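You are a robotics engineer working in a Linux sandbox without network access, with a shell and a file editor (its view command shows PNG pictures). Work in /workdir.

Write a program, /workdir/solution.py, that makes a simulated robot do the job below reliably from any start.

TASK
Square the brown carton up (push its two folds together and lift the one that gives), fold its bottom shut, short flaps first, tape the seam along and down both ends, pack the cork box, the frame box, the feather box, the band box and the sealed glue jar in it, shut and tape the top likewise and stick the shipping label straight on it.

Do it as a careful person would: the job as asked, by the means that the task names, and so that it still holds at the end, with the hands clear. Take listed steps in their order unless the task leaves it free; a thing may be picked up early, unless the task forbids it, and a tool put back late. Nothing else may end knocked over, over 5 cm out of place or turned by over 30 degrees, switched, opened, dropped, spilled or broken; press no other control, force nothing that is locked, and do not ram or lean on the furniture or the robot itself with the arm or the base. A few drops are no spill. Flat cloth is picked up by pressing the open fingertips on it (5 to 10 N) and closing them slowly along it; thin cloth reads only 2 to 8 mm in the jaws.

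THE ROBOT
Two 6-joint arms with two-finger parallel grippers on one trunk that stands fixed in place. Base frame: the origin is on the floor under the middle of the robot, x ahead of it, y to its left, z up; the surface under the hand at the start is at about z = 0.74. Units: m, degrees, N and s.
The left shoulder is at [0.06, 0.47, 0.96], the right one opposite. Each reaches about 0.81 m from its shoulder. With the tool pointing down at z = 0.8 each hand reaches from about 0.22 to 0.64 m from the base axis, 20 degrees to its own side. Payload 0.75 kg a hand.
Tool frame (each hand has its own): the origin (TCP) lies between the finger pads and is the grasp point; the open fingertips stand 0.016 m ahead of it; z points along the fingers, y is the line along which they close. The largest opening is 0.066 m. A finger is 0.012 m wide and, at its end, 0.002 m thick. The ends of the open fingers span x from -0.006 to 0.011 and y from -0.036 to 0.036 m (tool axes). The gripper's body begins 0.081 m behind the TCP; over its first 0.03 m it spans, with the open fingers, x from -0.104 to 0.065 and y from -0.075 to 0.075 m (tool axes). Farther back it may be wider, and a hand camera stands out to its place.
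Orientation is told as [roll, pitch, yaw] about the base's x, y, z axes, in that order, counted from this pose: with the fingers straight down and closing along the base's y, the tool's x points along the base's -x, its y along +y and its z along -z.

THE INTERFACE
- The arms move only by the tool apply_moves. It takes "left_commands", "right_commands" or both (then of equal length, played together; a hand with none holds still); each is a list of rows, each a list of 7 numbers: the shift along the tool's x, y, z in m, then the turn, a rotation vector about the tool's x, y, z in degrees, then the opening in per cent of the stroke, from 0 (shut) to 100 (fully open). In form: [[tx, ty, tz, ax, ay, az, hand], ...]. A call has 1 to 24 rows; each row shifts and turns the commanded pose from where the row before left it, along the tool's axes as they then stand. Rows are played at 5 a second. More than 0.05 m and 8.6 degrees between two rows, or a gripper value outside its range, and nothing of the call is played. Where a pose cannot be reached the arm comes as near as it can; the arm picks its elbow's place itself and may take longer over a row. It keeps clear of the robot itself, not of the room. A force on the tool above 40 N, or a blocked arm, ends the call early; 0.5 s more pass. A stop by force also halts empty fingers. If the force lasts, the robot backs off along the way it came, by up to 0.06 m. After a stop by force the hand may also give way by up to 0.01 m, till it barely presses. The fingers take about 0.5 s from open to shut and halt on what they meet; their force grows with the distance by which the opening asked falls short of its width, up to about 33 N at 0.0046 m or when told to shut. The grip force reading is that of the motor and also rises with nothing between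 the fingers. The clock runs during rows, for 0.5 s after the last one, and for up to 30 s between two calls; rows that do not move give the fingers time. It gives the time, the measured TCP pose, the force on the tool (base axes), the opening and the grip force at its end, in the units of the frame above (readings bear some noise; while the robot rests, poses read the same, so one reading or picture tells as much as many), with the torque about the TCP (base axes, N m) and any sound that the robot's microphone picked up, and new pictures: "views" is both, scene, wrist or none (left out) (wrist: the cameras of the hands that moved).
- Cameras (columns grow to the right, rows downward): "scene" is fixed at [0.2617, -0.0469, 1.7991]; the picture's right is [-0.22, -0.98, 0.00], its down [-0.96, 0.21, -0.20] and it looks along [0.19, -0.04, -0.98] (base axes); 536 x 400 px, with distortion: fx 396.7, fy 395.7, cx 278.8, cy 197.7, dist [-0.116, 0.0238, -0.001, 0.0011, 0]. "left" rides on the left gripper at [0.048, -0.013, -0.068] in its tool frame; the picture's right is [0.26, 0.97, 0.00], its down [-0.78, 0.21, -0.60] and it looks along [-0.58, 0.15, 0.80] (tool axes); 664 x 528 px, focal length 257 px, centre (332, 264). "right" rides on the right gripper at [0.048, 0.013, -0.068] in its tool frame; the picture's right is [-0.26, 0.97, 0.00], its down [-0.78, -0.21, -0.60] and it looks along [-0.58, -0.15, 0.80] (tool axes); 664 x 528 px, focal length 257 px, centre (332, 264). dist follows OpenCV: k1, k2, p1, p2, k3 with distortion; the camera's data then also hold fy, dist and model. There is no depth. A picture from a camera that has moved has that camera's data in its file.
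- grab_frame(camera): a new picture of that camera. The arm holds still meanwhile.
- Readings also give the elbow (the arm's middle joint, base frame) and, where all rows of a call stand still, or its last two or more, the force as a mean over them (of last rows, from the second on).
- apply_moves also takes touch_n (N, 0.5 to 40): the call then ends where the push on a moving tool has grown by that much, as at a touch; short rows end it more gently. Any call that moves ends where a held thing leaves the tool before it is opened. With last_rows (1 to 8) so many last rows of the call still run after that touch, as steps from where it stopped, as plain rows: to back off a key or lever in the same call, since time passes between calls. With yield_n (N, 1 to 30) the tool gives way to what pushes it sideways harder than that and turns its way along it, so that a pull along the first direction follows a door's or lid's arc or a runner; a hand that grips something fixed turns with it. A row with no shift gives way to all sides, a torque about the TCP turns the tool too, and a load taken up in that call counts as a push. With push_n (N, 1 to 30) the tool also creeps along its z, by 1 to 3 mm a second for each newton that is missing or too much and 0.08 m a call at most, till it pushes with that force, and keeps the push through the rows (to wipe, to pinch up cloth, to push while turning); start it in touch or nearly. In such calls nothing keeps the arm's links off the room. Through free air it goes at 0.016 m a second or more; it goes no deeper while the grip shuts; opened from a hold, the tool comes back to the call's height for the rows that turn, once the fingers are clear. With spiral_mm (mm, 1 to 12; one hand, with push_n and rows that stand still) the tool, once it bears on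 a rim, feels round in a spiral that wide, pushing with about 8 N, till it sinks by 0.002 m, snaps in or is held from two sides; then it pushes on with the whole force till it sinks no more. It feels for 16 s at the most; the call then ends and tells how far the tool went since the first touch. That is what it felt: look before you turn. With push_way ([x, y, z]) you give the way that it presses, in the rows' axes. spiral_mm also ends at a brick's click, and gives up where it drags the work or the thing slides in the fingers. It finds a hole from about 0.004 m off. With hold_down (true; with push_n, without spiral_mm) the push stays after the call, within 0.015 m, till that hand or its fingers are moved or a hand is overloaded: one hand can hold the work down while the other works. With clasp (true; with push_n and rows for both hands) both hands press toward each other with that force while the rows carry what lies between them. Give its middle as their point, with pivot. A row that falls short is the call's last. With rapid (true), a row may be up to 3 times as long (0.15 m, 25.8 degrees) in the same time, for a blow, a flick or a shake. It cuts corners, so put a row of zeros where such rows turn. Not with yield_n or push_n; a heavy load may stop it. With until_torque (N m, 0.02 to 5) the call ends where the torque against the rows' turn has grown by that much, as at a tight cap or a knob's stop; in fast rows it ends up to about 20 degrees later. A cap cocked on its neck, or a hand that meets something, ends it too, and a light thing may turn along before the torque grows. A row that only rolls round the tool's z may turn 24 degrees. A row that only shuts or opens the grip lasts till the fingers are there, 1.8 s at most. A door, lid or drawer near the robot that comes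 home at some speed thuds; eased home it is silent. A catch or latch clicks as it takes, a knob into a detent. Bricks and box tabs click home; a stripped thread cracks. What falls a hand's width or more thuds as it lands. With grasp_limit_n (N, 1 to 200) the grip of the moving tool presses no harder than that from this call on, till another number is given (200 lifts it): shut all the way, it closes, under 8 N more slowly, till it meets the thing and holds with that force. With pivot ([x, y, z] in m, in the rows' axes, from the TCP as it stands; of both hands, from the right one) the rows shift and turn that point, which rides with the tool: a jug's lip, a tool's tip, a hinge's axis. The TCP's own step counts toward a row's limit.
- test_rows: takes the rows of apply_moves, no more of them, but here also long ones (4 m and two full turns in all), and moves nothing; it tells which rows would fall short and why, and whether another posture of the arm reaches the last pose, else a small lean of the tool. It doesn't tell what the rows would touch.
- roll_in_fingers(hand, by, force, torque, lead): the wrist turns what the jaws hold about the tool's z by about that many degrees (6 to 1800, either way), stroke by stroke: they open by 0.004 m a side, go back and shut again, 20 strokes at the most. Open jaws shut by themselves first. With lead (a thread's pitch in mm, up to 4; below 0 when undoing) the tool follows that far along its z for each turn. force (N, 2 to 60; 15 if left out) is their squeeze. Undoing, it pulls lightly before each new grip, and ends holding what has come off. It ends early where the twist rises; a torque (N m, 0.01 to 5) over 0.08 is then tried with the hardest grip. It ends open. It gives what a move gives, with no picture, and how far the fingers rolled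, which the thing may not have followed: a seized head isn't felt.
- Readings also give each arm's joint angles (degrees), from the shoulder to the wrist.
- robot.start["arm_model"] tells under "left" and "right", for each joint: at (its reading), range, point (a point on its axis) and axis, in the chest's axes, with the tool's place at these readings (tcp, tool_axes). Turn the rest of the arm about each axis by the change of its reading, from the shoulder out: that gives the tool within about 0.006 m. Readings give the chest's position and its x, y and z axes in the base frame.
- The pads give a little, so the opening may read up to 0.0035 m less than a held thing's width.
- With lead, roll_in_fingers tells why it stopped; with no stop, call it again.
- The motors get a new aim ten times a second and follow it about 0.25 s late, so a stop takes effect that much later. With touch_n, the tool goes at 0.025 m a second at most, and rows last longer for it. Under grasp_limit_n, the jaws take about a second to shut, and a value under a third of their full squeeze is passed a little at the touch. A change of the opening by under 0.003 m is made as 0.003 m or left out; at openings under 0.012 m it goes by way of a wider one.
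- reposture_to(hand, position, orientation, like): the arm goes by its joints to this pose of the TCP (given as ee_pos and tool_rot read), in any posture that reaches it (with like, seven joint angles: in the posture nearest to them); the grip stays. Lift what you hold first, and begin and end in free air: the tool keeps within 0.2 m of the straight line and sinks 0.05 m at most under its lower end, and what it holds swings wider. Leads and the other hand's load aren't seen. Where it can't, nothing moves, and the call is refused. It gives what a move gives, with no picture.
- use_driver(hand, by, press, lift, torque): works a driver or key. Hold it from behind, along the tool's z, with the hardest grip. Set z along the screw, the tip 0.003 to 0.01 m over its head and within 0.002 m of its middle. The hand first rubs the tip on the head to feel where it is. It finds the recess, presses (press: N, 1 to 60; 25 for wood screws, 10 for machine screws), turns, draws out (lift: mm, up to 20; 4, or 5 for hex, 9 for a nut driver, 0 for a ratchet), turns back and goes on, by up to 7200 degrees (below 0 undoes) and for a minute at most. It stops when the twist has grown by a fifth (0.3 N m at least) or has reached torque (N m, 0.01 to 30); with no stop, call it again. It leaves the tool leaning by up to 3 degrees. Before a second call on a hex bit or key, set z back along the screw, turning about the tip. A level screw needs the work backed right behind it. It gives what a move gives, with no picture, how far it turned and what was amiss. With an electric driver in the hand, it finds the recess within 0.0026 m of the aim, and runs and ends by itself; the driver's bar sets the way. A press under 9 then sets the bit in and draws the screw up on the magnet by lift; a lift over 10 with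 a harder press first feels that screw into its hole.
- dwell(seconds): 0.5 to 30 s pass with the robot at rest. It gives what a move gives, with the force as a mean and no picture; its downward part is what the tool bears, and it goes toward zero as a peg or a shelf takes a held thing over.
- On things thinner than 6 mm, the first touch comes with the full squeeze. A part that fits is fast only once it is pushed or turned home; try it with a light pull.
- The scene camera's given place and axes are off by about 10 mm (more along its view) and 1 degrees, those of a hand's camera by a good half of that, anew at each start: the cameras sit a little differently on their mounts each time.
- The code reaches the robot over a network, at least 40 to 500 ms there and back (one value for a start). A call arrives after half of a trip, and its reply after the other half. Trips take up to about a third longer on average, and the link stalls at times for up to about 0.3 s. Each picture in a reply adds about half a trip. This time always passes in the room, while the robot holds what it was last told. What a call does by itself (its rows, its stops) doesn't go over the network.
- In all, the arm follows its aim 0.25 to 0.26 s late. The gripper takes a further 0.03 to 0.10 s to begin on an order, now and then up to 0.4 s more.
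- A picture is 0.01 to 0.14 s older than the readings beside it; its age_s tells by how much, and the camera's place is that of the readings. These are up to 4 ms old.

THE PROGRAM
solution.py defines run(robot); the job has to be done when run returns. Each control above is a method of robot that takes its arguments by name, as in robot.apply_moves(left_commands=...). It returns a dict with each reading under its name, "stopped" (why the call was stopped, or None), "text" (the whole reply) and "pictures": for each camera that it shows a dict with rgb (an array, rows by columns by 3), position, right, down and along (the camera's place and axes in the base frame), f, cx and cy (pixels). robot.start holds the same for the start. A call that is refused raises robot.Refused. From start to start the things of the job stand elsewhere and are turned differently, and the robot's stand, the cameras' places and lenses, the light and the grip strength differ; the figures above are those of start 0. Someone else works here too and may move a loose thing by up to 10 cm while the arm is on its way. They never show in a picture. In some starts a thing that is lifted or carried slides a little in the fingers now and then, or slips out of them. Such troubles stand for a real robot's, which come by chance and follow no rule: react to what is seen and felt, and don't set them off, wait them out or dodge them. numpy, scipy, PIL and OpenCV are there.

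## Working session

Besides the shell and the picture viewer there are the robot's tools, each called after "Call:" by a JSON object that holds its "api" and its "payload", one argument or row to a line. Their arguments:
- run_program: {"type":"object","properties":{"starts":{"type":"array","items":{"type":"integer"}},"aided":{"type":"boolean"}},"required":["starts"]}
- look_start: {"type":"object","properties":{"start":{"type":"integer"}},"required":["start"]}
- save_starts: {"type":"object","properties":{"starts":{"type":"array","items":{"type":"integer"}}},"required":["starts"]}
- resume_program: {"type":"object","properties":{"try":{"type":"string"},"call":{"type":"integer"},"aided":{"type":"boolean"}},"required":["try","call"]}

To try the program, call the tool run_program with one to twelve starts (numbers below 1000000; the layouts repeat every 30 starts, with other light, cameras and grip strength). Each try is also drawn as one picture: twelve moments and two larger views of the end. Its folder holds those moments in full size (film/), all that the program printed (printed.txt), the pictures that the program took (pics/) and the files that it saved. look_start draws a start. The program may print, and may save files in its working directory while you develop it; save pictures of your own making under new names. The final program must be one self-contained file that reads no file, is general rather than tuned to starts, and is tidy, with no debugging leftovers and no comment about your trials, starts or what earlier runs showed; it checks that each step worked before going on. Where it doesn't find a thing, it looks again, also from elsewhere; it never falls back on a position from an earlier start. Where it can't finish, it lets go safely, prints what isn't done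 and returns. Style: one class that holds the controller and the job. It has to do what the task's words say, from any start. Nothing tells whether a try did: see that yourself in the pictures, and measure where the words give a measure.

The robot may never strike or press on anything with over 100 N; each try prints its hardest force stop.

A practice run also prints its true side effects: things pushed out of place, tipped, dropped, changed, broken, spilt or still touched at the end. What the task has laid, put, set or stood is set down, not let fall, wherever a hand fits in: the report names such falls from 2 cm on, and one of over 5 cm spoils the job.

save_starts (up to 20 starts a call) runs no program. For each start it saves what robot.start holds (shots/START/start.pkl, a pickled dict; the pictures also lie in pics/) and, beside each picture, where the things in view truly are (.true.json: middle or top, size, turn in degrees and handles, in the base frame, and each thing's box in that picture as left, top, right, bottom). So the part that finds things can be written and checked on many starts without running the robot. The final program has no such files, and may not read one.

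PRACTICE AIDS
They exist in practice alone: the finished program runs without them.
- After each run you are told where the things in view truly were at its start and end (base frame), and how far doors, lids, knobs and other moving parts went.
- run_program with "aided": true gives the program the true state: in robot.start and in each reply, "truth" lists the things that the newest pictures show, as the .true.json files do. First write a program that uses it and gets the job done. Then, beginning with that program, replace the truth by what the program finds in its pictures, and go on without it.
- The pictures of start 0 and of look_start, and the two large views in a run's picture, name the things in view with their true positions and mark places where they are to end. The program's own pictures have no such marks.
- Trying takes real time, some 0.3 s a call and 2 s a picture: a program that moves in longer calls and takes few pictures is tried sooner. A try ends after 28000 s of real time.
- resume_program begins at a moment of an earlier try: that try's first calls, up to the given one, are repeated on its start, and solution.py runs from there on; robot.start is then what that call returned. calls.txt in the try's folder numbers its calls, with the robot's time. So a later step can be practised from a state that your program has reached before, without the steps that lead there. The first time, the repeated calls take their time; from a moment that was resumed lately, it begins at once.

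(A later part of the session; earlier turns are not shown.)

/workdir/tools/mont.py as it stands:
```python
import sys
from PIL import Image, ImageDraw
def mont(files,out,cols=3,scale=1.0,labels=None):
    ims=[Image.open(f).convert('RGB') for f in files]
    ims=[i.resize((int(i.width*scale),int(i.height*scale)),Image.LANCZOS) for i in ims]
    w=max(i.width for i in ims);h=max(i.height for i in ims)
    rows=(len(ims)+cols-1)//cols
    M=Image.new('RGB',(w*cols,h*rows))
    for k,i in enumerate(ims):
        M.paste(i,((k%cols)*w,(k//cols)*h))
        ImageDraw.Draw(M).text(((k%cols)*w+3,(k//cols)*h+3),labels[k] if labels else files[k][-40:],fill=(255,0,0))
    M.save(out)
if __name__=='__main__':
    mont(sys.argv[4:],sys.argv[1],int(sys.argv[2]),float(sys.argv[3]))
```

View /workdir/tmp/a.png

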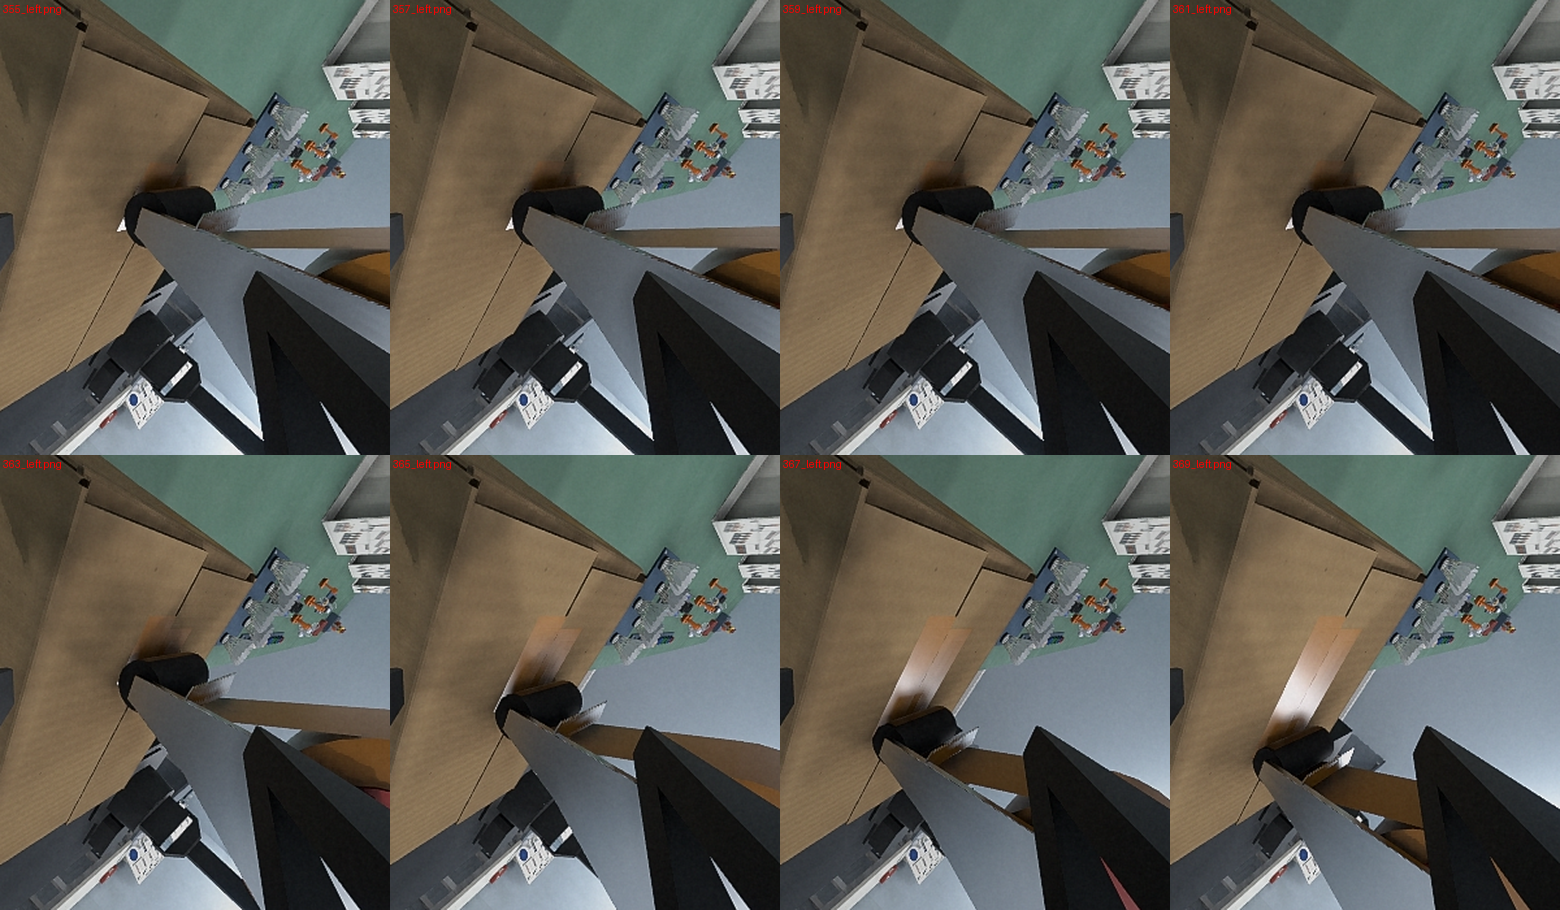

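```bash
cd /workdir; cat tools/lib.py; cat tools/mk.sh
```

```text
import json, pickle, re
import numpy as np
from scipy.spatial.transform import Rotation as Rot
from PIL import Image
np.set_printoptions(precision=4, suppress=True, linewidth=220)
R0=np.diag([-1.,1,-1])
RT=np.array([[0,0,1.],[0,1,0],[-1,0,0]])
Z=np.array([0,0,1.]); X=np.array([1.,0,0]); Y=np.array([0,1.,0])
L,R_='left','right'
def rpy(*r): return Rot.from_euler('xyz',np.ravel(r),degrees=True).as_matrix()@R0
def to_rpy(R): return Rot.from_matrix(R@R0).as_euler('xyz',degrees=True)
def unit(v):
    v=np.asarray(v,float); return v/np.linalg.norm(v)
def rot(axis,deg):
    a=unit(axis); t=np.radians(deg); K=np.array([[0,-a[2],a[1]],[a[2],0,-a[0]],[-a[1],a[0],0]])
    return np.eye(3)+np.sin(t)*K+(1-np.cos(t))*K@K
def rvec(R): return np.degrees(Rot.from_matrix(R).as_rotvec())
def hd(deg): return np.array([np.cos(np.radians(deg)),np.sin(np.radians(deg)),0])
def frame(z,y):
    z=unit(z); y=unit(y-z*(y@z)); return np.column_stack([np.cross(y,z),y,z])
def V(*a): return np.array(a,float)
LIM=np.array([[-175,175],[-104,70],[2,178],[-175,175],[-105,126],[-175,175]],float)
UP,FO,TO,OFF=0.30585,0.3,0.1997,11.228
def shoulder(h): return V(0.06,0.47 if h==L else -0.47,0.96)
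def fk(h,q,full=False):
    s=-1 if h==L else 1
    A=rot(Z,s*q[0]); e=shoulder(h)+A@rot(Y,q[1]+OFF)@Z*UP
    B=A@rot(Y,q[1]+q[2]-90); w=e+B@X*FO
    R=B@rot(X,s*q[3])@rot(Y,q[4])@rot(X,s*q[5])@RT
    p=w+R[:,2]*TO
    return (p,R,e,w) if full else (p,R)
def ik_all(h,p,R):
    s=-1 if h==L else 1
    d=p-R[:,2]*TO-shoulder(h); r=np.hypot(d[0],d[1]); D=np.linalg.norm(d)
    c=(UP**2+FO**2-D*D)/(2*UP*FO)
    if abs(c)>=1: return []
    psi=np.degrees(np.arctan2(d[1],d[0]))
    a=np.degrees(np.arctan2(r,d[2])-np.arccos((UP**2+D*D-FO**2)/(2*UP*D)))
    q2=a-OFF; q3=180-np.degrees(np.arccos(c))+OFF
    M=(rot(Z,psi)@rot(Y,q2+q3-90)).T@R@RT.T
    out=[]
    for k in (1,-1):
        q5=k*np.degrees(np.arccos(np.clip(M[0,0],-1,1)))
        q4=np.degrees(np.arctan2(k*M[1,0],-k*M[2,0])); q6=np.degrees(np.arctan2(k*M[0,1],k*M[0,2]))
        out.append(V(s*psi,q2,q3,s*q4,q5,s*q6))
    return out
def margin(q): return min((q-LIM[:,0]).min(),(LIM[:,1]-q).min())
def ik(h,p,R,near):
    c=[]
    for q in ik_all(h,p,R):
        for i in (3,5): q[i]+=360*np.round((near[i]-q[i])/360)
        c.append(q)
    return min(c,key=lambda q:np.abs(q-near).sum()) if c else None
def line(a,b,v=0.04,w=8,n=None):
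    rv=rvec(a[1].T@b[1]); an=np.linalg.norm(rv)
    n=n or max(1,int(np.ceil(max(np.linalg.norm(b[0]-a[0])/v,an/w))))
    return [(a[0]+(b[0]-a[0])*i/n,a[1]@Rot.from_rotvec(np.radians(rv)*i/n).as_matrix()) for i in range(1,n+1)]
OFFS={0:{L:V(0.03,-0.12,0.11,0.8,-1.84,-3.85),R_:V(-0.79,-0.02,-0.75,1.28,0.96,-1.07)},
 7:{L:V(0.16,-0.16,0.06,-0.17,1.08,1.14),R_:V(0.13,-0.47,0.1,-0.7,1.33,1.65)},
 10:{L:V(0.78,0.33,0.07,-2.01,-1.52,-1.77),R_:V(0.34,0.52,-0.07,-1.44,-0.54,1.57)}}
DB=V(0.15,1.0,0.42,0.2,0.3,0.25)
def sag(h,q):
    p,R,e,w=fk(h,q,True); r=np.hypot(*((w+p)/2-shoulder(h))[:2])
    return V(-0.14,0.95*r,-0.04,0.4,0.1,-0.15)
DRY=False; KJ=V(3.3,4.6,6,1.1,3,.35)
class B:
    def __init__(s,robot,start=0,state=None):
        s.r=robot; s.last=robot.start; s.T={}; s.n=0; s.verbose=True; s.off=OFFS[start]; s.shift={0:V(.0047,-.0027,.002),7:V(-.0032,-.0012,.001),10:V(.0019,.0008,-.004)}[start]; s.log={}; s.hist=[]
        s.raw={h:s.rawpose(h) for h in (L,R_)}
        s.qc={h:s.q(h) for h in (L,R_)}; s.dir={h:np.zeros(6) for h in (L,R_)}
        s.cmd={h:s.pose(h) for h in (L,R_)}
        s.grip={h:100. for h in (L,R_)}; s.force={h:np.zeros(3) for h in (L,R_)}; s.f0=dict(s.force); s.fat={h:V(0,0,0.016) for h in (L,R_)}; s.load={}; s.bias={h:np.zeros(6) for h in (L,R_)}
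        if state: s.__dict__.update(pickle.loads(state))
        s.take(robot.start)
    def sync(s):
        for h in (L,R_):
            s.take(s.r.reposture_to(hand=h,position=list(map(float,s.raw[h][0])),orientation=list(map(float,to_rpy(s.raw[h][1]))),like=s.last[h+'_joint angles'])); s.mark()
    def save(s): pickle.dump((s.log,s.hist),open('log.pkl','wb'))
    def mark(s):
        s.n+=1; s.log[s.n]=pickle.dumps({k:v for k,v in s.__dict__.items() if k not in('r','last','log','hist')})
    def take(s,r):
        if 'time_s' in r: s.last=r
        for t in r.get('truth') or []:
            t['t']=s.last['time_s']
            for k in ('centre','top','pivot','handles'):
                if k in t: t[k]=(np.array(t[k])+s.shift).round(4).tolist()
            s.T[t['name'].replace('brown carton ','')]=t
    def rawpose(s,h): return np.array(s.last[h+'_ee_pos'],float), rpy(s.last[h+'_tool_rot'])
    def pose(s,h): return fk(h,s.q(h))
    def q(s,h): return np.delete(np.array(s.last[h+'_joint angles'],float),2)+s.off[h]
    def F(s,h): return np.array(s.last[h+'_ft_force'])
    def play(s,paths,tag='',**kw):
        n=max(len(p) for p in paths.values()); views=kw.pop('views',None)
        worst=(0,); fo={}; steps=[]; prev=dict(s.raw); qc=dict(s.qc); dr=dict(s.dir); gr=dict(s.grip)
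        for k in range(n):
            st={}
            for h,P in paths.items():
                t=P[min(k,len(P)-1)]; q=ik(h,t[0],t[1],qc[h])
                if q is None or margin(q)<1.5: raise RuntimeError(f'unreachable {tag} {h} row {k} {t[0]} {q}')
                qp=qc[h]; qc[h]=q
                if len(t)>2: gr[h]=t[2]
                F=t[3] if len(t)>3 else s.f0[h]+(s.force[h]-s.f0[h])*(k+1)/n; W=np.r_[F,np.cross(t[1]@s.fat[h],F)]; fo[h]=F
                if h in s.load: m,at=s.load[h]; W=W+np.r_[m*Z,np.cross(t[1]@at,m*Z)]
                dq=jac(h,q).T@W/KJ if W.any() else 0*KJ; dr[h]=np.clip(dr[h]+(q-qp+dq-s.__dict__.setdefault('dq',{}).get(h,0))/0.15,-1,1); s.dq[h]=dq
                st[h]=fk(h,q-s.off[h]+DB*dr[h]-sag(h,q)+dq+s.bias[h])
            if DRY:
                A,C=spheres(L,qc[L],gr[L]),np.vstack([spheres(R_,qc[R_],gr[R_])]+([gun_spheres(s,*fk(R_,qc[R_]))] if R_ in s.load else [])); w=[(round((np.linalg.norm(A[:,None,:3]-C[None,:,:3],axis=2)-A[:,None,3]-C[None,:,3]).min()-0.012,3),'hands')]
                w+=[clear(h,qc[h],gr[h],things(s))+(h,) for h in paths]; worst=min([worst]+w)
            m=max(len(line(prev[h],st[h],0.049,8.5)) for h in st)
            for j in range(m):
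                steps.append({h:(line(prev[h],st[h],n=m)[j],paths[h][min(k,len(paths[h])-1)][:2],qc[h],dr[h],gr[h]) for h in st})
            prev.update(st)
        if worst[0]<0: print('ERR clearance',s.n+1,worst)
        i=0; s.f0.update(fo); s.force.update(fo)
        while i<len(steps):
            args={h+'_commands':[] for h in paths}
            for st in steps[i:i+24]:
                for h,(t,c,q,d,g) in st.items():
                    p0,Ra=s.raw[h]; args[h+'_commands'].append([*map(float,Ra.T@(t[0]-p0)),*map(float,rvec(Ra.T@t[1])),float(g)])
                    s.raw[h],s.cmd[h],s.qc[h],s.dir[h],s.grip[h]=t,c,q,d,g
            if views and i+24>=len(steps): args['views']=views
            s.take(s.r.apply_moves(**args,**kw)); s.mark()
            s.hist.append((s.n,tag,{k:v for k,v in s.last.items() if k!='pictures'},dict(s.cmd)))
            x=[l for l in s.last['text'].split('\n') if not l.startswith(('time_s','left_','right_','chest','left joints allow','right joints allow'))]
            if x: print('NOTE',s.n,[l[:250] for l in x])
            if 'out of reach' in s.last['text']: raise RuntimeError('short')
            if 'held thing' in (s.last['stopped'] or ''):
                i+=int(re.search(r'row (\d+)',s.last['text']).group(1))-1; s.raw.update({h:s.rawpose(h) for h in s.raw}); s.n-=1; s.mark(); continue
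            if s.last['stopped']: break
            i+=24
        for h in paths: s.show(h,tag)
        if s.last['stopped']: raise RuntimeError('STOP '+s.last['stopped'])
        return s.last
    def show(s,h,tag=''):
        if not s.verbose: return
        pm,Rm=s.pose(h); p,R=s.cmd[h]; f=lambda v,n=0:','.join(f'{x:.{n}f}' for x in v)
        print(f"#{s.n} {tag} {h[0]} p {f(pm*1e3)} e {f((pm-p)*1e3)} r {f(rvec(Rm@R.T),1)} F {f(s.F(h))} g {s.last[h+'_grip_width']*1e3:.1f} q {f(s.q(h))}")
    def go(s,h,p=None,R=None,g=None,v=0.03,w=7,tag='',n=None,**kw):
        if g is not None: s.grip[h]=g
        t=(s.cmd[h][0] if p is None else np.array(p,float), s.cmd[h][1] if R is None else R)
        return s.play({h:ease(s.cmd[h],line(s.cmd[h],t,v,w,n))},tag,**kw)
    def by(s,h,d,**kw): return s.go(h,s.cmd[h][0]+np.array(d,float),**kw)
    def jpath(s,h,p,R,flip=None):
        q0=s.qc[h]
        c=[q for q in ik_all(h,np.array(p,float),R) if margin(q)>1.5 and (flip is None or (q[4]<0)==flip)]
        if not c: raise RuntimeError(f'no ik {h} {p} {ik_all(h,np.array(p,float),R)}')
        q1=min(c,key=lambda q:np.abs(q-q0).sum())
        for n in range(1,200):
            P=[fk(h,q0+(q1-q0)*i/n) for i in range(n+1)]
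            if np.abs(q1-q0).max()/n<12 and all(np.linalg.norm(a[0]-b[0])<0.04 and np.linalg.norm(rvec(a[1].T@b[1]))<8 for a,b in zip(P,P[1:])): return ease(P[0],P[1:])
    def jgo(s,h,p,R,g=None,flip=False,tag='',**kw):
        if g is not None: s.grip[h]=g
        return s.play({h:s.jpath(h,p,R,flip)},tag,**kw)
    def hold(s,h,g=None,n=3,**kw):
        if g is not None: s.grip[h]=g
        return s.play({h:[s.cmd[h]]*n},**kw)
    def pic(s,cam):
        r=s.r.grab_frame(camera=cam); s.take(r); s.mark()
        return r
    def joints(s):
        T={k:t for k,t in s.T.items() if t['t']==s.last['time_s']}
        f=lambda v:','.join('%.0f'%(x*1e3) for x in v)
        print('   J',' '.join(''.join(w[0] for w in k.split())+'=%.0f'%t['now'] for k,t in sorted(T.items()) if abs(t.get('now',0))>0.6), *[f"{k[:5]} {f(t.get('centre',t.get('top')))} y{t['yaw']:.0f} t{t.get('tilt','')}" for k,t in T.items() if k in(globals().get('WATCH') or ('inside',))])
def ease(a,P):
    """split the last step so that the hand slows down"""
    a=P[-2] if len(P)>1 else a; b=P[-1]
    if np.linalg.norm(b[0]-a[0])<0.008 and np.linalg.norm(rvec(a[1].T@b[1]))<2: return P
    m=line(a,b,n=20); return P[:-1]+[m[11],m[17],b]
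def run(robot):
    b=B(robot,globals().get('START',0),globals().get('STATE'))
    try: main(b)
    except Exception as e:
        import traceback; print('ERR',repr(e)[:300],[f.lineno for f in traceback.extract_tb(e.__traceback__)])
    b.save(); print(' '*2500)
MP={L:V(0.0479,-0.0124,-0.0686),R_:V(0.0477,0.012,-0.0676)}
def _m(r,d,a):
    U,_,Vt=np.linalg.svd(np.column_stack([r,d,a])); return U@Vt
MR={L:_m([0.256,0.967,0],[-0.776,0.206,-0.597],[-0.577,0.153,0.802]),R_:_m([-0.256,0.967,0],[-0.776,-0.206,-0.597],[-0.577,-0.153,0.802])}
def view_pose(h,cam,tg,q0,pix=(0,-0.35),zmin=0.83):
    """best reachable tool pose with camera at cam and target at normalized pixel pix"""
    best=None; a=unit(V(*tg)-V(*cam)); r=unit(MR[h]@V(pix[0],pix[1],1))
    Rb=Rot.align_vectors([a],[r])[0].as_matrix()
    for k in range(0,360,15):
        R=rot(a,k)@Rb; p=V(*cam)-R@MP[h]
        pts=[p+R@V(*v) for v in [(0,.036,.016),(0,-.036,.016),(-.115,0,-.09),(.065,0,-.07),(0,.075,-.08),(0,-.075,-.08),(0,0,-.23)]]
        if min(x[2] for x in pts)<zmin: continue
        for q in ik_all(h,p,R):
            if margin(q)>6 and abs(q[4])>15:
                c=np.abs(q-q0).sum()
                if best is None or c<best[0]: best=(c,p,R)
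    return best and best[1:]
def tip(p,R,y=0.0,x=0.004): return V(*p)-R@V(x,y,0.016),R
def down(d,deg): return unit(d)*np.cos(np.radians(deg))-Z*np.sin(np.radians(deg))
def chain(a,way,v=0.01,w=4):
    P=[]
    for t in way: P+=line(a,t,v,w); a=t
    return P
def flat(b):
    t=b.T['inside']; u=hd(t['yaw']); c=V(*t['top'])+0.045*np.cross(Z,u); c[2]=0.74+b.shift[2]
    return c,u,np.cross(Z,u)
def look(b,n=1): 
    v=b.verbose; b.verbose=False; b.play({h:[b.cmd[h]]*n for h in b.cmd},views='both'); b.verbose=v; print('look',b.n); b.joints()
def jac(h,q):
    p,R=fk(h,q); J=np.zeros((6,6))
    for j in range(6):
        p1,R1=fk(h,q+0.01*np.eye(6)[j]); J[:,j]=np.r_[p1-p,np.radians(rvec(R1@R.T))]/np.radians(0.01)
    return J
GC=V(-0.1405,0.0495,0); GH=V(-0.2295,0.0315,0)
def gun_true(b,near):
    """true pose (roller centre, axes a b c) of the gun from the truth, nearest to the axes 'near'"""
    t=b.T['red tape gun']; c=V(*t['centre']); d=unit(V(*t['handles'][0])-c)
    R1=Rot.align_vectors([d],[near@unit(GH-GC)])[0].as_matrix()@near
    def cost(k):
        G=rot(d,k)@R1
        return (np.degrees(np.arccos(G[2,2]))-t['tilt'])**2+0.002*k*k
    G=rot(d,min(np.arange(-60,60,.5),key=cost))@R1
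    return c-G@GC,G
def gun_axes(t,lam):
    a=-Z*np.cos(np.radians(lam))-t*np.sin(np.radians(lam)); c=np.cross(Z,t)
    return np.column_stack([a,np.cross(c,a),c])
def gtool(b,P,G): return V(*P)+G@b.gp,G@b.gR
def gshow(b,tag=''):
    p,R=b.pose(R_); G=R@b.gR.T; P=p-G@b.gp; Gc=b.cmd[R_][1]@b.gR.T; Pc=b.cmd[R_][0]-Gc@b.gp
    Pt,Gt=gun_true(b,G); f=lambda v:','.join('%.0f'%x for x in v)
    print(b.n,tag,'cmd',f(Pc*1e3),'meas-cmd',f((P-Pc)*1e3),'true-meas',f((Pt-P)*1e3),'slip',f(rvec(G.T@Gt)),'dq',f(b.q(R_)-b.qc[R_]),'F',f(b.F(R_)),'M',b.last['right_moment'],'g %.1f'%(b.last['right_grip_width']*1e3),'' if b.T['red tape gun']['t']==b.last['time_s'] else 'OLD')
def gun_pick(b,a0=-0.188,el=54,dz=0.0):
    t=b.T['red tape gun']; G=rot(Z,t['yaw']); P=V(*t['centre'])-G@GC
    b.gp=V(a0,0.0315,dz); b.gR=frame(down(X,el),Y); b.gun0=(P,G)
    p,R=gtool(b,P,G)
    b.jgo(R_,p+0.09*Z,R,g=70,flip=None); b.go(R_,p,v=0.015); b.hold(R_,0,4); gshow(b,'grip')
    b.load[R_]=(3.5,b.gR.T@(V(-0.12,0.05,0)-b.gp)); b.by(R_,0.05*Z,v=0.01); gshow(b); b.by(R_,0.2*Z); gshow(b)
def reach(h,p,R,near=None,m=6):
    c=[q for q in ik_all(h,p,R) if margin(q)>m and q[2]>30 and q[4]>8]
    return c[0] if c else None
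def grasp_R(h,p,yaw,q0):
    best=None
    for t in range(-45,46,5):
        for k in (0,180):
            R=rot(hd(yaw+90),t)@rpy(0,0,yaw+k); q=reach(h,p,R); q2=reach(h,p+0.08*Z,R)
            if q is None or q2 is None: continue
            c=abs(t)+0.05*abs(q[5])+0.5*max(0,70-q[2])
            if best is None or c<best[0]: best=(c,R)
    return best[1]
def move_good(b,h,name,to,dyaw=0):
    p0=None
    for i in range(3):
        t=b.T[name]; p=V(*t['centre']); p[2]=0.74+b.shift[2]+0.021
        if p0 is not None and np.linalg.norm(p-p0)<0.003: break
        R=grasp_R(h,p,t['yaw'],b.q(h)); b.jgo(h,p+0.06*Z,R,g=100,views='wrist'); p0=p
    b.go(h,p,v=0.015); b.hold(h,0,2,grasp_limit_n=12); b.by(h,0.08*Z)
    b.go(h,V(*to,p[2]+0.08),rot(Z,dyaw)@R); b.by(h,-0.08*Z,v=0.015); b.hold(h,100,2,grasp_limit_n=200); b.by(h,0.08*Z)
def tippos(b,h,y=0,x=0.004):
    p,R=b.pose(h); return p+R@V(x,y,0.016)
def hand_spheres(g):
    o=0.033*g/100; S=[]
    for s in (1,-1):
        for d,r,xs in ((.012,.004,(.0,.009)),(.025,.007,(-.001,.011)),(.04,.01,(-.003,.015)),(.06,.013,(-.008,.02)),(.08,.013,(-.006,.01))):
            S+=[(x,s*(o+r),.016-d,r) for x in xs]
    S+=[(x,y,-.092,.016) for y in np.linspace(-.062,.062,7) for x in (-.01,.01)]
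    S+=[(.055,0,-.082,.022),(-.05,0,-.13,.018)]+[(x,y,z,.02) for x,z in((-.1,-.115),(-.08,-.128),(-.105,-.135)) for y in (-.008,.008)]
    S+=[(-.008,0,z,.036) for z in (-.125,-.16,-.2)]
    return np.array(S)
def spheres(h,q,g):
    p,R,e,w=fk(h,q,True); S=hand_spheres(g)
    return np.vstack([np.c_[p+S[:,:3]@R.T,S[:,3]],np.c_[np.linspace(w,e,8),np.full(8,.04)]])
def sdist(S,box):
    c,R,half=box; d=np.abs((S[:,:3]-c)@R)-half
    return (np.linalg.norm(np.maximum(d,0),axis=1)+np.minimum(d.max(1),0)-S[:,3]).min()
GOODS=['cork box','frame box','feather box','band box','sealed glue jar']
def things(b,skip=()):
    O={k:(V(*t['centre']),rot(Z,t['yaw']),V(*t['size'])/2) for k,t in b.T.items() if k in GOODS+['label feeder','shipping label','red tape gun'] and k not in skip and not (k=='red tape gun' and hasattr(b,'gp'))}
    O['base']=(V(0,0,0.8),np.eye(3),V(.187,.6,.035)); O['leaflet']=(V(.82,-.25,.87),np.eye(3),V(.1,.2,.14))
    return O
def clear(h,q,g,O,zt=0.742):
    S=spheres(h,q,g); d={k:sdist(S,o) for k,o in O.items()}; d['table']=(S[20:,2]-S[20:,3]).min()-zt
    k=min(d,key=d.get); return round(d[k],3),k
def chk(b,h,p,R,g,O=None):
    O=O or things(b)
    return [(q.round(),clear(h,q,g,O)) for q in ik_all(h,p,R) if margin(q)>2]
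def ang(b):
    k=max([k for k in('left wall','right wall','back wall') if k in b.T],key=lambda k:b.T[k]['t']); a=b.T[k]['now']
    return 180-a if k=='back wall' else a

def carton(b):
    """box centre and axes (u length, n to the top, w front->back) from the truth"""
    t0=max(t['t'] for k,t in b.T.items() if 'flap' in k); a=np.radians(ang(b)); d=V(np.cos(a),0,np.sin(a)); o=V(np.sin(a),0,-np.cos(a))
    W={'front':-.075*d-.00175*Z,'back':.075*d+.00175*Z,'left':-.105*X-.00175*o,'right':.105*X+.00175*o}; A=[];P=[]
    for k,t in b.T.items():
        if t['t']!=t0: continue
        w=k.split()
        if k=='brown carton': A.append(W['front']); P.append(t['centre'])
        elif w[-1]=='wall': A.append(W[w[0]]); P.append(t['centre'])
        elif w[-1]=='flap': A.append(W[w[0]]+Y*(.0505 if w[0] in('front','back') else .047)*(1 if w[1]=='top' else -1)); P.append(t['pivot'])
    A=np.array(A);P=np.array(P); R=Rot.align_vectors(P-P.mean(0),A-A.mean(0))[0].as_matrix()
    return P.mean(0)-R@A.mean(0),R[:,0],R[:,1],R[:,2]
def cshow(b,tag=''):
    C,u,n,w=carton(b); f=lambda v:','.join('%.0f'%x for x in v)
    print(b.n,tag,'C',f(C*1e3),'yaw %.0f nz %.0f'%(np.degrees(np.arctan2(u[1],u[0])),np.degrees(np.arcsin(n[2]))),'sq %.0f'%ang(b),
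      ' '.join(k[0]+k.split()[1][0]+'=%.0f'%t['now'] for k,t in sorted(b.T.items(),key=lambda x:x[0].split()[1:2]) if 'flap' in k and t['t']==b.last['time_s'] and abs(t['now'])>1),'FL',f(b.F(L)),'FR',f(b.F(R_)))
def clook(b,tag='',views='both'):
    b.play({h:[b.cmd[h]] for h in b.cmd},views=views); cshow(b,f'look {tag}')
def both(b,a,c,v=0.02,w=6,**kw):
    P={L:line(b.cmd[L],a,v,w),R_:line(b.cmd[R_],c,v,w)}; n=max(map(len,P.values()))
    return b.play({L:line(b.cmd[L],a,n=n),R_:line(b.cmd[R_],c,n=n)},**kw)
def score(b,h,path,O=None,g=50):
    """worst margin of a path (about degrees), best of the two wrist branches"""
    best=(-99,False)
    for k in (0,1):
        m=99; prev=None
        for t in path:
            Q=ik_all(h,t[0],t[1])
            if not Q: return (-99,False)
            q=Q[k]; m=min(m,margin(q),(q[2]-25)*0.7,abs(q[4])*1.5-8)
            if prev is not None and np.abs(q-prev).max()>150: m=-50
            prev=q
            if O: m=min(m,clear(h,q,g,O)[0]*1000)
        best=max(best,(m-3*k-0.01*np.abs(ik_all(h,*path[0][:2])[k]-b.qc[h]).sum(),bool(k)))
    return best
def pick(b,h,fam,O=None,g=50):
    S={k:score(b,h,P,O,g) for k,P in fam.items()}; k=max(S,key=S.get); print('pick',h,k,'%.0f'%S[k][0],S[k][1]); return k,S[k][1]
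def level(b):
    C,u,n,w=carton(b); u=unit(u*V(1,1,0)); n=Z*np.sign(n[2]); return C,u,n,np.cross(u,n)
def press(b,h,F,n=5,**kw):
    b.force[h]=V(*F); return b.hold(h,n=n,**kw)
def gun_spheres(b,p,R):
    G=R@b.gR.T; P=p-G@b.gp
    S=[(0,0,c,.0125) for c in (-.015,0,.015)]+[(-.107+.03*np.cos(a),.0595+.03*np.sin(a),0,.03) for a in np.arange(0,6.2,.78)]+[(a,.0315,0,.014) for a in np.arange(-.28,-.15,.02)]
    S=np.array(S); return np.c_[P+S[:,:3]@G.T,S[:,3]]
def gun_fix(b):
    p,R=b.pose(R_); Pt,Gt=gun_true(b,R@b.gR.T); b.gp=Gt.T@(p-Pt); b.gR=Gt.T@R
def trim(b,h):
    b.bias[h]=b.bias[h]+b.qc[h]-b.q(h); b.hold(h,n=2)
#!/bin/bash
# mk.sh exp.py [run call]
cd /workdir; cat tools/lib.py $1 > solution.py
if [ -n "$2" ]; then python3 -c "
import pickle
print('STATE=',repr(pickle.load(open('runs/$2/log.pkl','rb'))[0][$3]))" >> solution.py; fi
python3 -m py_compile solution.py
python3 tools/dry.py $2 $3
```

```bash
cd /workdir; ls exp runs | head -120; cat exp/e29.py; cat exp/e28.py; cat runs/046_start0/printed.txt | tail -40
```

```text
exp:
e1.py
e10.py
e11.py
e12.py
e13.py
e14.py
e15.py
e16.py
e17.py
e18.py
e19.py
e2.py
e20.py
e21.py
e22.py
e23.py
e24.py
e25.py
e26.py
e27.py
e28.py
e29.py
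e3.py
e4.py
e5.py
e6.py
e7.py
e8.py
e9.py

runs:
002_start0
004_start0
005_start0
006_start0
006_start10
006_start7
007_start0
008_start0
009_start0
010_start0
011_start0
012_start0
013_start0
014_start0
015_start0
016_start0
017_start0
018_start0
019_start0
020_start0
021_start0
022_start0
023_start0
024_start0
025_start0
026_start0
027_start0
028_start0
029_start0
030_start0
031_start0
032_start0
033_start0
034_start0
035_start0
036_start0
037_start0
038_start0
039_start0
040_start0
041_start0
042_start0
043_start0
044_start0
045_start0
046_start0
def main(b):
    b.verbose=False
    C,u,n,w=level(b); T=C+0.0523*Z
    def at(s,z,lam): return gtool(b,T+s*u+z*Z,gun_axes(u,lam))
    clook(b,views='scene')
    if not DRY: gun_fix(b)
    b.fat[R_]=b.gR.T@-b.gp
    b.go(R_,*at(-0.02,0.09,22)); b.go(R_,*at(-0.05,0.075,22)); trim(b,R_); gshow(b)
    b.go(R_,*at(-0.05,0.0125,22),v=0.008); gshow(b); cshow(b)
    for F in (8,12,16,20): press(b,R_,-F*Z); gshow(b,F); clook(b)
    for s in (-0.03,-0.01,0.01,0.03): b.go(R_,*at(s,0.0125,22),v=0.004); gshow(b); clook(b)
def main(b):
    b.verbose=False
    C,u,n,w=level(b); T=C+0.0523*Z
    b.by(R_,0.08*Z,v=0.01); clook(b); b.by(R_,0.2*w-0.1*u)
    for c,t in ((T-0.19*u-0.14*w+0.07*Z,T-0.11*u),(T-0.06*u-0.1*w+0.2*Z,T)):
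        b.jgo(L,*view_pose(L,c,t,b.q(L),zmin=0.85,pix=(0,-0.55)),flip=None); clook(b)
283 look  C 429,-106,868 yaw -179 nz -90 sq 87 lb=94 fb=53 bb=53 rb=90 ft=2 FL -11,8,-1 FR -6,1,-8
286  cmd 479,-105,996 meas-cmd 0,-0,-4 true-meas 2,1,1 slip -0,1,1 dq -0,1,-0,0,1,-0 F -6,-3,-7 M [-0.06, 0.13, -0.03] g 21.5 
287  cmd 479,-105,933 meas-cmd 5,2,6 true-meas -1,1,1 slip 1,0,0 dq -0,0,-1,0,0,-1 F 3,2,4 M [-0.1, 0.07, 0.21] g 21.5 
287  C 429,-107,868 yaw -179 nz -90 sq 87 lb=94 fb=86 bb=85 rb=90 ft=2 FL -11,7,-0 FR 3,2,4
NOTE 288 ['heard: rip']
288 8 cmd 479,-105,933 meas-cmd 4,-1,2 true-meas -1,1,0 slip 1,0,0 dq -0,0,-1,-0,0,-0 F 1,-0,6 M [0.08, -0.24, 0.02] g 21.5 
289 look  C 429,-107,868 yaw -179 nz -90 sq 87 lb=94 fb=89 bb=89 rb=90 ft=2 FL -11,7,-1 FR -1,-0,7
290 12 cmd 479,-105,933 meas-cmd 2,0,-0 true-meas 2,1,1 slip -1,0,1 dq -0,0,-0,0,1,-1 F 2,1,10 M [-0.06, -0.44, -0.08] g 21.5 
291 look  C 429,-107,868 yaw -179 nz -90 sq 87 lb=94 fb=90 bb=90 rb=90 ft=2 FL -11,8,-0 FR 2,2,11
292 16 cmd 479,-105,933 meas-cmd 1,1,-1 true-meas 2,0,1 slip 1,-0,1 dq -0,0,-0,0,1,-0 F 3,2,16 M [-0.05, -0.47, 0.15] g 21.8 
293 look  C 429,-107,868 yaw -179 nz -90 sq 87 lb=94 fb=90 bb=90 rb=90 ft=2 FL -10,7,-1 FR 2,2,15
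294 20 cmd 479,-105,933 meas-cmd -2,1,-2 true-meas 5,-0,2 slip 1,-1,2 dq -0,0,-0,-0,1,0 F 0,-0,17 M [0.2, -0.63, -0.16] g 21.8 
295 look  C 429,-107,868 yaw -179 nz -90 sq 87 lb=94 fb=90 bb=90 rb=91 ft=2 FL -11,7,-1 FR 1,2,16
296  cmd 459,-106,933 meas-cmd 2,-3,-5 true-meas 13,3,5 slip 1,0,4 dq -0,1,-0,-1,1,-0 F 8,2,10 M [0.14, -0.65, 0.25] g 22.2 
297 look  C 429,-108,868 yaw -179 nz -90 sq 87 lb=94 fb=90 bb=90 rb=91 FL -11,8,-1 FR 7,2,9
NOTE 298 ['heard: rip']
298  cmd 439,-106,933 meas-cmd 1,-4,-5 true-meas 15,-0,5 slip 0,-0,5 dq -0,1,-0,-1,1,-0 F 6,3,9 M [0.1, -0.59, 0.21] g 22.2 
299 look  C 429,-108,868 yaw -179 nz -90 sq 87 lb=94 fb=90 bb=90 rb=91 FL -11,7,-0 FR 6,3,8
NOTE 300 ['heard: rip']
300  cmd 419,-107,933 meas-cmd 0,-3,-6 true-meas 14,0,6 slip 0,-0,5 dq -0,1,-0,-1,0,0 F 7,4,9 M [0.11, -0.63, 0.2] g 22.2 
301 look  C 429,-108,868 yaw -179 nz -90 sq 87 lb=94 fb=90 bb=90 rb=91 FL -11,7,-1 FR 6,3,9
NOTE 302 ['heard: rip']
302  cmd 399,-107,933 meas-cmd 2,-4,-6 true-meas 13,0,6 slip 0,-0,5 dq -0,0,0,-0,1,-1 F 6,2,9 M [0.09, -0.53, 0.17] g 22.2 
303 look  C 429,-108,868 yaw -179 nz -90 sq 87 lb=94 fb=90 bb=90 rb=91 FL -11,7,-1 FR 6,2,9
                                                                                                                                                                                                                                                                                                                                                                                                                                                                                                                                                                                                                                                                                                                                                                                                                                                                                                                                                                                                                                                                                                                                                                                                                                                                                     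                                                                                                                                                                                                                                                                                                                                                                                                                                                                                                                                                                                                                                                                                                                                                                                                                                                                                                                                                                                                                                                                                                                                                                                                                                                                                                               
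```

```bash
cd /workdir; cat tools/last.sh tools/pics.sh tools/dry.py; ls runs/046_start0 runs/046_start0/pics | head -60; cat tools/crop.py
```

```text
#!/bin/bash
cd /workdir; d=$(ls -d runs/* | tail -1); echo $d; sed 's/ *$//' $d/printed.txt | cut -c1-${1:-220}; ls $d/pics | grep png | tr '\n' ' '
#!/bin/bash
# pics.sh cols scale [grep pattern] [sed range]
cd /workdir; d=${RUN:-$(ls -d runs/* | tail -1)}; python3 tools/mont.py tmp/a.png $1 $2 $(ls $d/pics/*.png | grep -v 000_ | grep -E "${3:-png}" | sed -n "${4:-p}")
import sys,pickle,io,contextlib,os,copy
sys.path.insert(0,'/workdir'); import solution as S, numpy as np
run,call=(sys.argv[1],int(sys.argv[2])) if len(sys.argv)>2 else (None,0)
class Fake:
    class Refused(Exception): pass
    def __init__(s):
        if run: s.start=dict([r for n,t,r,c in pickle.load(open(f'/workdir/runs/{run}/log.pkl','rb'))[1] if n<=call][-1]); s.start['truth']=[]
        else:
            k=getattr(S,'START',0); s.start=pickle.load(open(f'/workdir/shots/{k}/start.pkl','rb')); sys.path.insert(0,'/workdir/tools'); import lay
            s.start['truth']=list(lay.truth(k).values())+[{'name':'red tape gun','centre':[.476,-.519,.769],'yaw':13.,'tilt':0,'handles':[[.389,-.557,.769]]}]
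        s.cur=dict(s.start); s.cur['truth']=[]
        s.pose=pickle.loads(S.STATE)['raw'] if run else {h:(np.array(s.cur[h+'_ee_pos']),S.rpy(s.cur[h+'_tool_rot'])) for h in ('left','right')}
    def apply_moves(s,**k):
        s.cur=dict(s.cur)
        for h in s.pose:
            for r in k.get(h+'_commands',[]):
                p,R=s.pose[h]; s.pose[h]=p,R=p+R@r[:3],R@S.Rot.from_rotvec(np.radians(r[3:6])).as_matrix()
                q=S.ik(h,p,R,np.delete(s.cur[h+'_joint angles'],2)); s.cur[h+'_joint angles']=np.insert(q,2,0)
        s.cur['stopped']=None
        return s.cur
    def grab_frame(s,camera): return {'pictures':{camera:{'rgb':None}}}
S.DRY=True; os.chdir('/workdir/tmp'); f=io.StringIO()
with contextlib.redirect_stdout(f): S.run(Fake())
for l in f.getvalue().split('\n'):
    if l.startswith('ERR') or os.environ.get('V'): print('DRY',l.rstrip()[:250])
runs/046_start0:
calls.txt
film
film.png
log.pkl
pics
printed.txt
solution.py

runs/046_start0/pics:
349_scene.json
349_scene.png
355_left.json
355_left.png
355_right.json
355_right.png
355_scene.json
355_scene.png
357_left.json
357_left.png
357_right.json
357_right.png
357_scene.json
357_scene.png
359_left.json
359_left.png
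359_right.json
359_right.png
359_scene.json
359_scene.png
361_left.json
361_left.png
361_right.json
361_right.png
361_scene.json
361_scene.png
363_left.json
363_left.png
363_right.json
363_right.png
363_scene.json
363_scene.png
365_left.json
365_left.png
365_right.json
365_right.png
365_scene.json
365_scene.png
367_left.json
367_left.png
367_right.json
367_right.png
367_scene.json
367_scene.png
369_left.json
369_left.png
369_right.json
369_right.png
369_scene.json
369_scene.png
import sys
from PIL import Image, ImageDraw
x0,y0,x1,y1=map(int,sys.argv[1].split(',')); cols=int(sys.argv[2]); sc=float(sys.argv[3]); fs=sys.argv[4:]
w,h=int((x1-x0)*sc),int((y1-y0)*sc); M=Image.new('RGB',(w*cols,h*((len(fs)+cols-1)//cols)))
for k,f in enumerate(fs):
    M.paste(Image.open(f).convert('RGB').crop((x0,y0,x1,y1)).resize((w,h),Image.LANCZOS),(k%cols*w,k//cols*h)); ImageDraw.Draw(M).text((k%cols*w+3,k//cols*h+3),f.split('/')[-1],fill=(255,0,0))
M.save('/workdir/tmp/a.png')
```

View /workdir/start0/pics/000_scene.png

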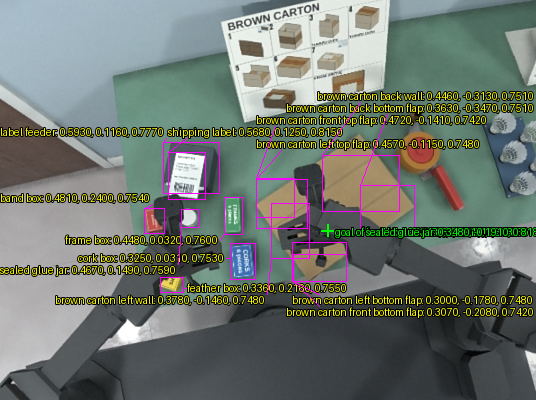

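```bash
cd /workdir; tools/pics.sh 2 1.0 '369_(left|scene)'; tail -5 runs/046_start0/calls.txt | cut -c1-200
```

```text
299 597.6 s apply_moves
300 599.5 s apply_moves
301 600.4 s apply_moves
302 602.3 s apply_moves
303 603.2 s apply_moves
```

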